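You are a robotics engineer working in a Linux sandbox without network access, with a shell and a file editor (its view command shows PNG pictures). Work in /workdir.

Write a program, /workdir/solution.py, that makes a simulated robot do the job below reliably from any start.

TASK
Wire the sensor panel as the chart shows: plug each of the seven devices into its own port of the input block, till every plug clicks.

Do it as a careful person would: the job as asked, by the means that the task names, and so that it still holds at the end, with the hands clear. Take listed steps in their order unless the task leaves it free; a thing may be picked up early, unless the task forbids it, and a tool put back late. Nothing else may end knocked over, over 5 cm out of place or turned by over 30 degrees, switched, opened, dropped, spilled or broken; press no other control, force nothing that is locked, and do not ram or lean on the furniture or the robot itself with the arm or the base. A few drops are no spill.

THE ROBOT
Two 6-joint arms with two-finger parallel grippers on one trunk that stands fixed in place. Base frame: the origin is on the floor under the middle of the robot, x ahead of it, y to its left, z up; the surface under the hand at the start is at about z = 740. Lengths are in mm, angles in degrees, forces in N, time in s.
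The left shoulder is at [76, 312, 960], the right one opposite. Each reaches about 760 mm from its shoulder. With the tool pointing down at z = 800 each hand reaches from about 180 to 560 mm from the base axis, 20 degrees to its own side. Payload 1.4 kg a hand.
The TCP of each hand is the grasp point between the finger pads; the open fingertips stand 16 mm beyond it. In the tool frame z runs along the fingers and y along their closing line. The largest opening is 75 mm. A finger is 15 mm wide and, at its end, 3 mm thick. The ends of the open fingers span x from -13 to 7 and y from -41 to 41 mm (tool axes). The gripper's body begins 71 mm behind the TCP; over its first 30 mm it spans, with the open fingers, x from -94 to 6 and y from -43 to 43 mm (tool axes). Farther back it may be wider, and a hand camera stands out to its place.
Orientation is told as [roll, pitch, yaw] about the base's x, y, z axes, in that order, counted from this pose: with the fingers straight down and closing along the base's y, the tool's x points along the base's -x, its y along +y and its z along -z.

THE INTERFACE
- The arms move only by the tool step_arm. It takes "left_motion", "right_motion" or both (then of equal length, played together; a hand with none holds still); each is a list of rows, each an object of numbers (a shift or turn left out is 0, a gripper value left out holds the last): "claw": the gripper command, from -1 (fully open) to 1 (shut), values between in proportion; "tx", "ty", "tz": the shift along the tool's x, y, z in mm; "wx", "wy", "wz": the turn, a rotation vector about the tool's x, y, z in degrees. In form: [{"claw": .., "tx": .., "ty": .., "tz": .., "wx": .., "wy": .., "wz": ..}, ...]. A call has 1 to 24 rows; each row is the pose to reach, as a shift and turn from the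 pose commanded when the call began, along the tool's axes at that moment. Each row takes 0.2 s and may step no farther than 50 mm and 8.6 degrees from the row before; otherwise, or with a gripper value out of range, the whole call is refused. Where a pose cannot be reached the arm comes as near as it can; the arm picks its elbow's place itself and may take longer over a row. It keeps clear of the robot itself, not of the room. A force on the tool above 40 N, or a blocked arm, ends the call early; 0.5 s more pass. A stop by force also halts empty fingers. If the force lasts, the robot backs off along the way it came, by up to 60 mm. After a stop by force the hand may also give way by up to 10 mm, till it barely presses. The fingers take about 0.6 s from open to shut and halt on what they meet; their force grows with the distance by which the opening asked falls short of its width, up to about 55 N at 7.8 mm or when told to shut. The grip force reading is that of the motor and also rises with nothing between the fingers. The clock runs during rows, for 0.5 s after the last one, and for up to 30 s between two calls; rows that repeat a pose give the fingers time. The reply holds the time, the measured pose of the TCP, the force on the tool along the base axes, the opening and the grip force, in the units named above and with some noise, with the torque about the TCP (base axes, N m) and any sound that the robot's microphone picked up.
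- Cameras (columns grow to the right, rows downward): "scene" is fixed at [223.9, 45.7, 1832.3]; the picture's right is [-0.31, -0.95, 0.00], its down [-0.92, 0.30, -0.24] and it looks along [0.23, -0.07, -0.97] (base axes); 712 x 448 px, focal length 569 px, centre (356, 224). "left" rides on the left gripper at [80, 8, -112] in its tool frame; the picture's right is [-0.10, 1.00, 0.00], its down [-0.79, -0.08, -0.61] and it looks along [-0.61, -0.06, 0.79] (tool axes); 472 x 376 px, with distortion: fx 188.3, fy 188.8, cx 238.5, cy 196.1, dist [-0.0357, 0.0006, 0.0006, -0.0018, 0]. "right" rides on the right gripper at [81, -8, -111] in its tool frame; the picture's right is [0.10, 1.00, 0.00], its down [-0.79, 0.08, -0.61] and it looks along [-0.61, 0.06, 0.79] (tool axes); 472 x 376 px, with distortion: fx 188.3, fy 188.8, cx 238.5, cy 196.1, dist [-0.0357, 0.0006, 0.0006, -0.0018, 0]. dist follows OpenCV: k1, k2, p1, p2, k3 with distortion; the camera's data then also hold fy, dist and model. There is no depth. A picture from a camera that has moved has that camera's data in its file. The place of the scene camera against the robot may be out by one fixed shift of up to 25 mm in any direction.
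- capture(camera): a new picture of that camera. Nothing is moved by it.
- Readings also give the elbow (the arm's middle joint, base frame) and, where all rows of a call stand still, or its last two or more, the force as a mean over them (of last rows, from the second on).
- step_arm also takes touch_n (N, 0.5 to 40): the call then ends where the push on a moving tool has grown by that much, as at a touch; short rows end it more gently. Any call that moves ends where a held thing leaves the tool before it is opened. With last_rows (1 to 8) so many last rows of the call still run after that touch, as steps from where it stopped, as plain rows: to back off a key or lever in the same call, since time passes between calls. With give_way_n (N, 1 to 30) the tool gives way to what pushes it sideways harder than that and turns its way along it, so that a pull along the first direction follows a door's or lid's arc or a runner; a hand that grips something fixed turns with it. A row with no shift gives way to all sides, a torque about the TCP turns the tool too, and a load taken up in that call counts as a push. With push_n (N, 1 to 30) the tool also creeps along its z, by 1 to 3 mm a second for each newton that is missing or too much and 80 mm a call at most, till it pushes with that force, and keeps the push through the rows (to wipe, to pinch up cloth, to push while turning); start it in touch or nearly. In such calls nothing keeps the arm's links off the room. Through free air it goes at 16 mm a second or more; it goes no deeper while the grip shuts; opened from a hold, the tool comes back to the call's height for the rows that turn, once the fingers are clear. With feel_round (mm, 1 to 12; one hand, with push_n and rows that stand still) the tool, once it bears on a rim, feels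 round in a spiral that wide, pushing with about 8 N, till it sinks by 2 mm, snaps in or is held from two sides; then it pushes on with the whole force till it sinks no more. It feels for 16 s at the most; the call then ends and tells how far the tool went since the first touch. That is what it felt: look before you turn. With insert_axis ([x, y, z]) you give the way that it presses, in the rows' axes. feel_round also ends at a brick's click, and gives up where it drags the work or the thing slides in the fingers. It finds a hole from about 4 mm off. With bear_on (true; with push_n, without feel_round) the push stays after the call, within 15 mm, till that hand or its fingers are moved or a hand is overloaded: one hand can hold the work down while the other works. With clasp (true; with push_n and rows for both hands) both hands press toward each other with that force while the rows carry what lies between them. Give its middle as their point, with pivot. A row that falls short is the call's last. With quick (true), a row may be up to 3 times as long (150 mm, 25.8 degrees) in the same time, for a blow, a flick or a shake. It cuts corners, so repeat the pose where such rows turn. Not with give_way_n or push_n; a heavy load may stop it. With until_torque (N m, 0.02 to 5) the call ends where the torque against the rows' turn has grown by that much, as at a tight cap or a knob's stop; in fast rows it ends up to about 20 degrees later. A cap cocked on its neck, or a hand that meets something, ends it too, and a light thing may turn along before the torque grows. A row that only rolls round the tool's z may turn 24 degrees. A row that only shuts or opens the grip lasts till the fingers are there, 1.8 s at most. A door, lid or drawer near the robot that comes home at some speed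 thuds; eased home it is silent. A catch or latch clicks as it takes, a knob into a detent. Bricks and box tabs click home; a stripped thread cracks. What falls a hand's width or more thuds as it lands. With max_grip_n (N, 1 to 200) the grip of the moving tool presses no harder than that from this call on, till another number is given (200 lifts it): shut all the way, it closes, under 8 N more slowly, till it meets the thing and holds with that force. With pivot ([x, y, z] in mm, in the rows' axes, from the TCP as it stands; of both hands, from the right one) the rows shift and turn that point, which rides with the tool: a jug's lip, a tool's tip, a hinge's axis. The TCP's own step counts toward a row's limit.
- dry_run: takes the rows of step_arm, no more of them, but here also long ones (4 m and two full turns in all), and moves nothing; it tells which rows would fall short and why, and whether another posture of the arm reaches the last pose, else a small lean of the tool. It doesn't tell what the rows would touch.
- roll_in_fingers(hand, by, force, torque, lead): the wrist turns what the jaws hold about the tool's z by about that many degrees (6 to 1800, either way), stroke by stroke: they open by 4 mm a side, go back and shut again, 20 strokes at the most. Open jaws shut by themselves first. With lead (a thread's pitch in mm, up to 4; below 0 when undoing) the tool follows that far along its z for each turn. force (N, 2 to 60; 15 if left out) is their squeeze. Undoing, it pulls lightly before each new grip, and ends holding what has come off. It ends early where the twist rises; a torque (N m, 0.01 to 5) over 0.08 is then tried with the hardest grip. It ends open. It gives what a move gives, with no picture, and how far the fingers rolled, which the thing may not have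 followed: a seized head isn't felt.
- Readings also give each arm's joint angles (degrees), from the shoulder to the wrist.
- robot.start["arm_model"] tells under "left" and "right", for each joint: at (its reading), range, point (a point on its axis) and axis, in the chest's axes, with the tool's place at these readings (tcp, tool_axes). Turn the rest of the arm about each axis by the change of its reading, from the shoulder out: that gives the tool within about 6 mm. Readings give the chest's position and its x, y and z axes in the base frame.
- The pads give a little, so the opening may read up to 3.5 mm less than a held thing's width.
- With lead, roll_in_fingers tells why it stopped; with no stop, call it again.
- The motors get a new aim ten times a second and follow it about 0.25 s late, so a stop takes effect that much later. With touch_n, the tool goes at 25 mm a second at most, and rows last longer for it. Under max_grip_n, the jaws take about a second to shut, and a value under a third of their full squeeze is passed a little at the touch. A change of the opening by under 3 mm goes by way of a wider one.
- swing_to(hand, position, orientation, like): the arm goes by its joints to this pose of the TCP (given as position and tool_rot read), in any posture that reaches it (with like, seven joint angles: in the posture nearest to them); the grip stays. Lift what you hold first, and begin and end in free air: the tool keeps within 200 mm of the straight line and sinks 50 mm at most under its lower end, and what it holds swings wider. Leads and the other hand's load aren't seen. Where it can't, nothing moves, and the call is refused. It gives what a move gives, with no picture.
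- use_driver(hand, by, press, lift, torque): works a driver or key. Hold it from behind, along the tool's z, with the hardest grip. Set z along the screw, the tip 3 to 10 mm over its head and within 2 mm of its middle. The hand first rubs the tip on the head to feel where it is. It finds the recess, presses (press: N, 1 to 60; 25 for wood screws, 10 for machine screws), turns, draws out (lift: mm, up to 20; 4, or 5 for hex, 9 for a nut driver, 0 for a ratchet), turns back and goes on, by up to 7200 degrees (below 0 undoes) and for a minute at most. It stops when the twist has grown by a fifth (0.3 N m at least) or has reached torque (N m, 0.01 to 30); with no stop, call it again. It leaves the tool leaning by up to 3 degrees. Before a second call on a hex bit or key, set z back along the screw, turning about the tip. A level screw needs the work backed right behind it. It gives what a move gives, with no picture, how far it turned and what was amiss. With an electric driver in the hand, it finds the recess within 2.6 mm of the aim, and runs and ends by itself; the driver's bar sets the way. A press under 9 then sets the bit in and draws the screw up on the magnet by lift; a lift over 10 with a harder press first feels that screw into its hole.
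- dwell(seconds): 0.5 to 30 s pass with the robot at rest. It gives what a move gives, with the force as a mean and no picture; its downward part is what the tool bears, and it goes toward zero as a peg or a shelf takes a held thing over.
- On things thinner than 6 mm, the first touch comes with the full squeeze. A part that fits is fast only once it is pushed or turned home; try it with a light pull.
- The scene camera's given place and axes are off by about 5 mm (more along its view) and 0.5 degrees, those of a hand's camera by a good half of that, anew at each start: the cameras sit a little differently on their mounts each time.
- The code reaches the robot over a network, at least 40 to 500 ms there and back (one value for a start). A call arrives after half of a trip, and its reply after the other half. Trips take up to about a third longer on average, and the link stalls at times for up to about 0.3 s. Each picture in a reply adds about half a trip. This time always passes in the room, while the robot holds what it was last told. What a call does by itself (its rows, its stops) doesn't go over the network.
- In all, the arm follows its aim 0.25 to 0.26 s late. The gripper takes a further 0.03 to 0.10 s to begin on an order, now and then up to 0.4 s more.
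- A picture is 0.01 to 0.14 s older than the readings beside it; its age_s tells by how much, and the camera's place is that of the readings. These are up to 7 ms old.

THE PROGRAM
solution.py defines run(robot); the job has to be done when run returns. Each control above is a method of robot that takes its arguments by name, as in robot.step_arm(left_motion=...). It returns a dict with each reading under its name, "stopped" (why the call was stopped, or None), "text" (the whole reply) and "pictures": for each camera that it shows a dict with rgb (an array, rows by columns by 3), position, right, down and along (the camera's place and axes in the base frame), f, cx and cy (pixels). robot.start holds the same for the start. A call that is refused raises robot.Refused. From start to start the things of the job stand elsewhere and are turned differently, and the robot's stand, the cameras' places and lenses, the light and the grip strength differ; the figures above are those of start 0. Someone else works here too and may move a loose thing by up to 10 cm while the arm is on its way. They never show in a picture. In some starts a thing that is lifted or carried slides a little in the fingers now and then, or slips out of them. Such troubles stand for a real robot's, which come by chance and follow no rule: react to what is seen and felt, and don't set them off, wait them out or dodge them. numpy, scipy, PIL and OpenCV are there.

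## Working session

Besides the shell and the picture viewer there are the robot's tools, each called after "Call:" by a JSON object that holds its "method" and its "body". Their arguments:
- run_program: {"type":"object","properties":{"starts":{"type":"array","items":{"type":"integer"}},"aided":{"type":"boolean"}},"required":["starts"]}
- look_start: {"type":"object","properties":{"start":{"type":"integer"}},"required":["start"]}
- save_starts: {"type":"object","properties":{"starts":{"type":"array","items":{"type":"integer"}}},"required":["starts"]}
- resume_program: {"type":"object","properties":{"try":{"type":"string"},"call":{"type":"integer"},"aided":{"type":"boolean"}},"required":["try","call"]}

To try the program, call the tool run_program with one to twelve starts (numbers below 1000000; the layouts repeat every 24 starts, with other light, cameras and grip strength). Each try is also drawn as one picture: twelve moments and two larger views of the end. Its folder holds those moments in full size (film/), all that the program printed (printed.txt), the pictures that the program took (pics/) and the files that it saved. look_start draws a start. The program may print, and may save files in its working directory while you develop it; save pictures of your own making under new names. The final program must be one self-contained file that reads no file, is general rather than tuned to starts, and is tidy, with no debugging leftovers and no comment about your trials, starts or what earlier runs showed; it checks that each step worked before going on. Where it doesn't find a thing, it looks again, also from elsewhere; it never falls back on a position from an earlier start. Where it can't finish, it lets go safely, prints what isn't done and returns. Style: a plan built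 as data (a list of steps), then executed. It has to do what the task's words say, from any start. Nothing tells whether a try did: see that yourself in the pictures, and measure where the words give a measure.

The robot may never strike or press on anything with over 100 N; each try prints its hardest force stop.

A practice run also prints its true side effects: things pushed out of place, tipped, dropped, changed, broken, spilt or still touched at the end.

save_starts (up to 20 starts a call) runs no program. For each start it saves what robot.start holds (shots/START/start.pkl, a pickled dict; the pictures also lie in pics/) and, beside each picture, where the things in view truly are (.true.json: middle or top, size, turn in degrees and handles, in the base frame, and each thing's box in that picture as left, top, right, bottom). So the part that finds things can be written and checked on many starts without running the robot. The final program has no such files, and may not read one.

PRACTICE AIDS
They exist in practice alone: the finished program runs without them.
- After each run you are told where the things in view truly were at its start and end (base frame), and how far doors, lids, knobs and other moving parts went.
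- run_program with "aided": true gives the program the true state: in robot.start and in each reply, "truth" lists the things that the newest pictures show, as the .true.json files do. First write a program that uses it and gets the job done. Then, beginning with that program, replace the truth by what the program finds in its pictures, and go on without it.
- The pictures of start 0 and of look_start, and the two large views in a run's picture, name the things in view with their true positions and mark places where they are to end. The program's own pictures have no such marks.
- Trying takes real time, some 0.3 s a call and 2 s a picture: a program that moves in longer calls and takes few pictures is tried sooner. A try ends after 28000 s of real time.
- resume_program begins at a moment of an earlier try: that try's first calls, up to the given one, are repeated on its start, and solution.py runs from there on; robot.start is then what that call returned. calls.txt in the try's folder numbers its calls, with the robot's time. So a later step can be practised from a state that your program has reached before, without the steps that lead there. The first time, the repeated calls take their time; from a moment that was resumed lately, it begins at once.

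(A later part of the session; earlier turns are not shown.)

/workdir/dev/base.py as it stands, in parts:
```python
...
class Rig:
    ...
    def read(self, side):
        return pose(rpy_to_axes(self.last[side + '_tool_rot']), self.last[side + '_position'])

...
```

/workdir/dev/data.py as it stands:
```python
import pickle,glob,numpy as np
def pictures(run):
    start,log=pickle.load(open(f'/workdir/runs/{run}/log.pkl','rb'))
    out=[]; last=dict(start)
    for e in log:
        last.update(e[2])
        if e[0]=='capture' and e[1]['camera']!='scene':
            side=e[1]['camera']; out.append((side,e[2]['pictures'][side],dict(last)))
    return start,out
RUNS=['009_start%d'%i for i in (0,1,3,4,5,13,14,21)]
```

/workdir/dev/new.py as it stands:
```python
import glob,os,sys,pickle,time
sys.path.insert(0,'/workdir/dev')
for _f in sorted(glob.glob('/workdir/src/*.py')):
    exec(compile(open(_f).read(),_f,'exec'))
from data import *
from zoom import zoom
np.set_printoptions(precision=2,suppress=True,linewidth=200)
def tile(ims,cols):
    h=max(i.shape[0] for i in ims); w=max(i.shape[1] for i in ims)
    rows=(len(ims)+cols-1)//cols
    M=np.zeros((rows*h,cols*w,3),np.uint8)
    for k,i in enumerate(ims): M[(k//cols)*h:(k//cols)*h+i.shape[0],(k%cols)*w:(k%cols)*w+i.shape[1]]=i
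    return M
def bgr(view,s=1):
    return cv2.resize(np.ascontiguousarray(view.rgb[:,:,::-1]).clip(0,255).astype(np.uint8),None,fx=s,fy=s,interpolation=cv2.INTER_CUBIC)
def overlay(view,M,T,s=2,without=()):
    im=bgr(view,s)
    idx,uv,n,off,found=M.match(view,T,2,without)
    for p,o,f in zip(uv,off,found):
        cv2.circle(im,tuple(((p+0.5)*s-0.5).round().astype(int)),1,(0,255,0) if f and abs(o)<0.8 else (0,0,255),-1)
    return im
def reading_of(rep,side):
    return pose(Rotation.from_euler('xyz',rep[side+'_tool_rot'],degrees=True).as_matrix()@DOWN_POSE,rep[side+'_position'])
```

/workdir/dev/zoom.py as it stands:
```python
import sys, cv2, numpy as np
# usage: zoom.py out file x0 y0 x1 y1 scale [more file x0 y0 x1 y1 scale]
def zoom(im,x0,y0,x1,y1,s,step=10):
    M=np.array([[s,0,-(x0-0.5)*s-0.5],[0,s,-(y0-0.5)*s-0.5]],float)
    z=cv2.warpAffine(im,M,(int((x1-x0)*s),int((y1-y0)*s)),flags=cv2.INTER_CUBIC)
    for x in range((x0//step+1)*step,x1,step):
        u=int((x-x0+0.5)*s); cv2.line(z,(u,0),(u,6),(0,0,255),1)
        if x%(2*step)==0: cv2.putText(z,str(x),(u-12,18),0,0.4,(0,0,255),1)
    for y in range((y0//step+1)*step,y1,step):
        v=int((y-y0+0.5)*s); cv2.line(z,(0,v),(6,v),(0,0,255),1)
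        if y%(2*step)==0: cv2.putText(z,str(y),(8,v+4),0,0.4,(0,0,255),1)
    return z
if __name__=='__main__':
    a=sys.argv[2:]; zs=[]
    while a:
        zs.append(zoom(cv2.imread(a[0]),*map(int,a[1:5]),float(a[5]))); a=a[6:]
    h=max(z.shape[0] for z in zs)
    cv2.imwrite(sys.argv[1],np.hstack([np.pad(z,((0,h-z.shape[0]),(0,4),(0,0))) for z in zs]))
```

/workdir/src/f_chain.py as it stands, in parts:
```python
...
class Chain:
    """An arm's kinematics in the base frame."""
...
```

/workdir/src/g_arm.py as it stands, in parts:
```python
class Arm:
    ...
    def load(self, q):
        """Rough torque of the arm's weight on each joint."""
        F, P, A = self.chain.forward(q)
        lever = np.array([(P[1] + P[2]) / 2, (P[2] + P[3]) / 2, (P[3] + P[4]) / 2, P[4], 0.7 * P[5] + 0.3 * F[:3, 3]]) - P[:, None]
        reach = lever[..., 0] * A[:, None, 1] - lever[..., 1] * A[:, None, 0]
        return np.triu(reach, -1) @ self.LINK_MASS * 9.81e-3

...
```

View /workdir/tmp/a.png

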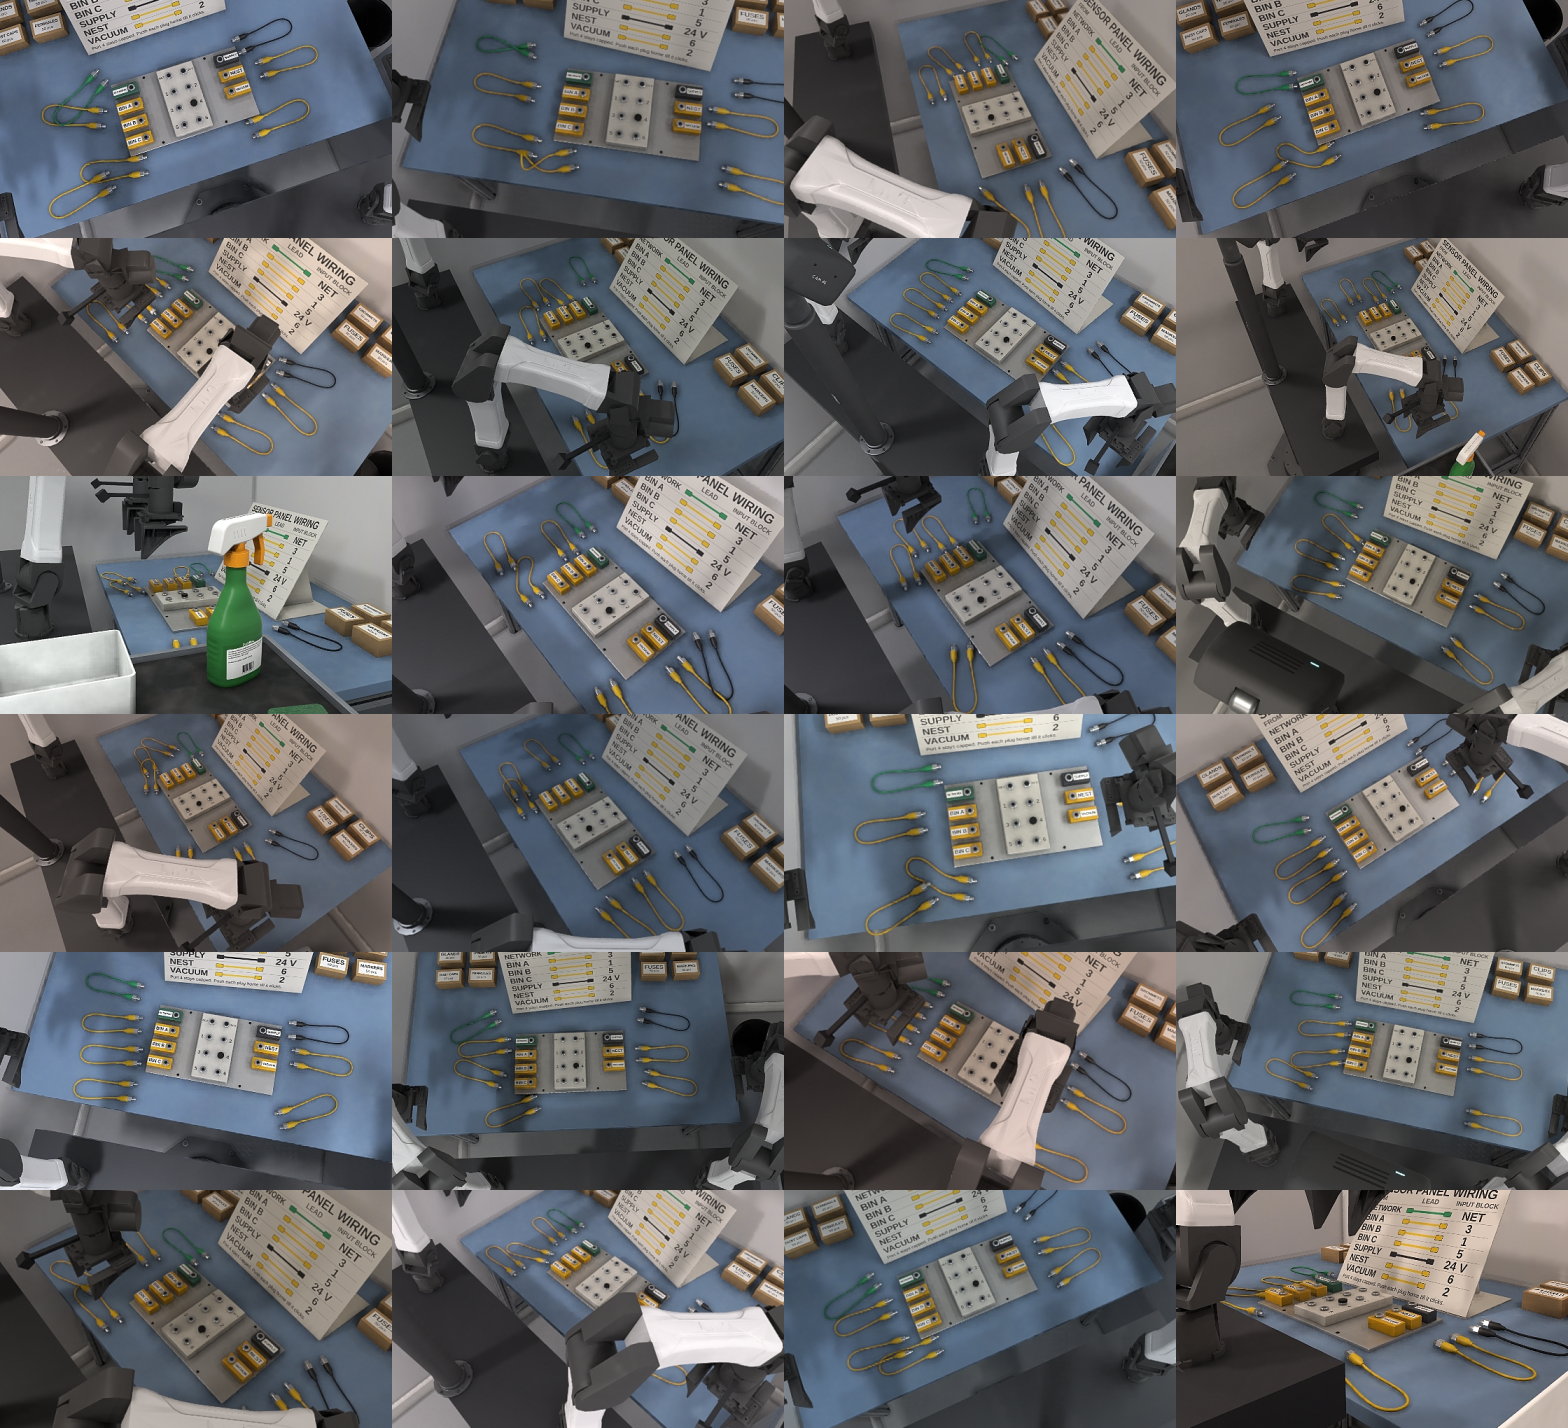

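View /workdir/runs/008_start16/film.png

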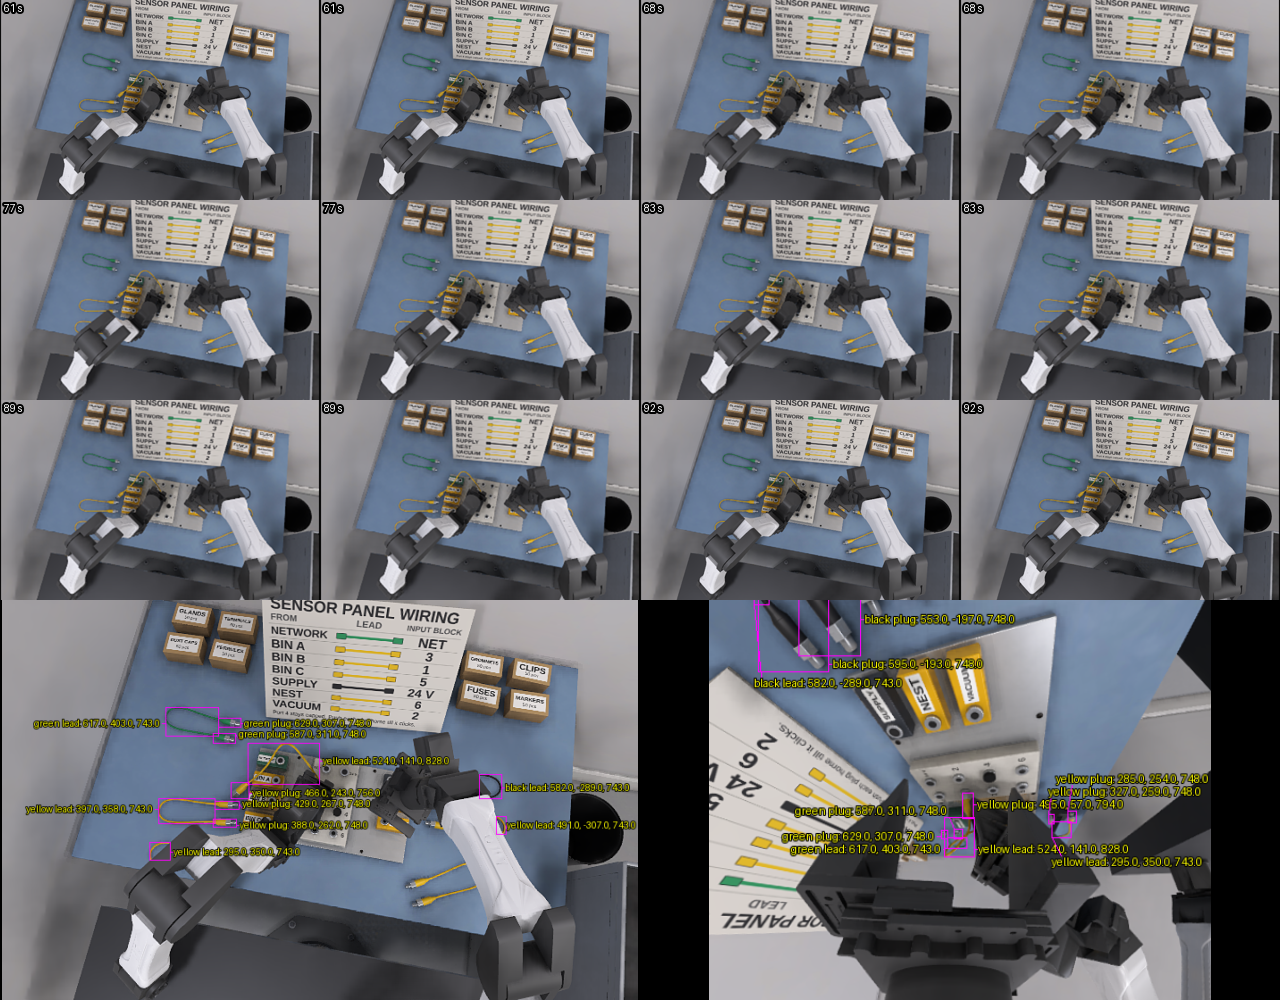

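```bash
cd /workdir; python3 - <<'E'
exec(open('dev/new.py').read())
st=pickle.load(open('shots/0/start.pkl','rb'))
for s in ('left','right'):
    c=Chain(st,s); print(c.at,c.low,c.high); print(c.point); print(c.axis)
E
head -c 1500 runs/008_start16/calls.txt; grep -n "snap" -B3 -A12 runs/008_start16/trace.txt | cut -c1-330 | head -50
```

```text
[-36.94   5.12 102.36  72.76  90.26 -36.  ] [-148.  -88.    2.  -88.    2. -118.] [173. 118. 175.  88. 178. 118.]
[[  59.9  299.9  919. ]
 [  75.9  311.9  959.9]
 [  94.7  326.1 1222.8]
 [ 295.9  477.3 1206.5]
 [ 327.2  500.9 1132.3]
 [ 295.4  477.2 1097.2]]
[[ 0.    0.   -1.  ]
 [-0.6   0.8   0.  ]
 [-0.6   0.8   0.  ]
 [-0.6   0.8   0.  ]
 [ 0.8   0.6  -0.  ]
 [ 0.01 -0.    1.  ]]
[-29.72   6.48 101.04  73.28  90.4  -28.85] [-148.  -88.    2.  -88.    2. -118.] [173. 118. 175.  88. 178. 118.]
[[  59.9 -300.1  919. ]
 [  77.3 -310.   959.9]
 [ 103.2 -324.8 1222.2]
 [ 321.7 -449.6 1205.7]
 [ 355.1 -468.6 1131.1]
 [ 320.3 -449.  1096.4]]
[[ 0.    0.    1.  ]
 [ 0.5   0.87  0.  ]
 [ 0.5   0.87  0.  ]
 [ 0.5   0.87  0.  ]
 [-0.87  0.5   0.01]
 [-0.02  0.   -1.  ]]
1 4.0 s step_arm
2 4.3 s capture
3 7.5 s step_arm
4 7.6 s capture
5 10.3 s step_arm
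6 10.6 s capture
7 14.0 s step_arm
8 14.2 s capture
9 18.7 s step_arm
10 19.0 s capture
11 21.9 s step_arm
12 22.1 s capture
13 24.6 s step_arm
14 24.8 s capture
15 28.8 s step_arm
16 28.9 s capture
17 31.6 s step_arm
18 31.9 s capture
19 34.8 s step_arm
20 35.0 s capture
21 37.5 s step_arm
22 37.8 s capture
23 40.0 s step_arm
24 40.1 s capture
25 42.1 s step_arm
26 42.4 s capture
27 44.2 s step_arm
28 44.4 s capture
29 46.6 s step_arm
30 46.8 s capture
31 48.8 s step_arm
32 49.0 s capture
33 49.5 s capture
34 52.7 s step_arm
35 53.0 s capture
36 53.5 s capture
37 58.2 s step_arm
38 58.5 s capture
39 58.8 s capture
40 59.4 s capture
41 61.1 s step_arm
42 61.4 s capture
43 61.9 s capture
44 68.3 s step_arm
45 68.4 s capture
46 68.9 s capture
47 70.5 s step_arm
48 70.8 s capture
49 71.3 s capture
50 76.7 s step_arm
51 76.8 s capture
52 77.3 s capture
53 83.1 s step_arm
54 84.3 s step_arm
55 85.5 s step_arm
56 86.6 s step_arm
57 87.9 s step_arm
58 89.0 s step_arm
59 90.2 s step_arm
60 91.4 s step_arm
46-#47 step_arm left t=70.6 [471.4, 59.0, 823.5] [-6.1, -66.0, -14.7] F [4.4, -1.2, -4.6] gap 13.8 54.6   
47-#48 look left share 0.60 surprise [-0.13 -0.13 -0.29] [-0.13 -0.09 -0.02] tool [ 4.57 32.58 64.07] [  0.05 -62.43 -19.37]
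48-#49 look right share 0.67 surprise [ 0.09 -0.1   0.11] [-0.02  0.    0.02] tool [ -21.78 -150.87  149.06] [  0.57 -24.68  69.96]
49:#50 step_arm left t=77.1 [475.9, 55.5, 810.1] [-7.7, -71.3, -10.9] F [-3.7, 1.8, 3.6] gap 13.9 54.7 {'push_n': 20, 'feel_round': 4, 'insert_axis': [0.8927233622591071, 0.001852152257404824, 0.45060134044275885]} stopped in row 3 (left hand): it sank and bears again, or is held from two sides; the commanded pose is now the mea
50-t: 77.1
51-left_position: [475.9, 55.5, 810.1]
52-left_tool_rot: [-7.7, -71.3, -10.9]
53-left_ft_force: [-3.7, 1.8, 3.6]
54-left_mean force: [-5.42, 3.46, 9.47]
55-left_torque: [0.18, 0.28, 0.04]
56-left_finger_gap: 13.9
57-left_grasp_force: 54.7
58-left_joint angles: [34.9, 38.9, 0.0, 134.8, -64.5, 105.1, 7.8]
59-left_elbow: [211.4, 195.6, 1165.7]
60-right_position: [455.1, -113.6, 898.4]
61-right_tool_rot: [-1.3, -25.7, 68.2]
--
70-the left tool went since the first touch: [1.4, -1.2, -6.9]
71-chest position: [-0.1, 0.1, 959.9]
72-chest axes: [[1.0, 0.0, 0.0003], [0.0, 1.0, -0.0001], [-0.0003, 0.0001, 1.0]]
73:heard: snap
74-stopped in row 3 (left hand): it sank and bears again, or is held from two sides; the commanded pose is now the measured one
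75-#51 look left share 0.62 surprise [-0.07  0.12 -0.47] [-0.76 -0.35  0.27] tool [10.12 28.87 52.71] [ -1.44 -68.53 -15.47]
76-#52 look right share 0.64 surprise [ 0.08 -0.56  0.62] [ 0.08 -0.09 -0.01] tool [ -21.58 -150.85  149.86] [  0.48 -24.82  69.98]
77-   tip [  5.92   0.01 -10.63] [ 4.96 -1.85]
78-#53 step_arm left t=83.1 [476.6, 55.4, 811.5] [-7.4, -70.7, -11.4] F [0.2, 0.4, -6.1] gap 13.9 54.8   
79-   tip [  6.07   0.04 -10.08] [ 4.35 -1.64]
80-#54 step_arm left t=84.3 [476.6, 55.4, 812.3] [-5.8, -69.0, -13.0] F [2.4, -2.1, -9.4] gap 13.9 54.7   
81-   tip [ 4.88  0.73 -9.71] [ 2.81 -0.71]
82-#55 step_arm left t=85.5 [475.9, 55.1, 813.2] [-5.3, -67.2, -13.8] F [5.1, -3.5, -11.2] gap 13.8 55.3   
83-   tip [ 2.85  0.63 -9.29] [ 1.08 -0.17]
84-#56 step_arm left t=86.6 [475.2, 55.4, 814.2] [-4.8, -65.5, -14.4] F [7.7, -3.4, -13.7] gap 13.8 55.3   
85-   tip [ 0.99  1.46 -8.65] [-0.52  0.44]
```

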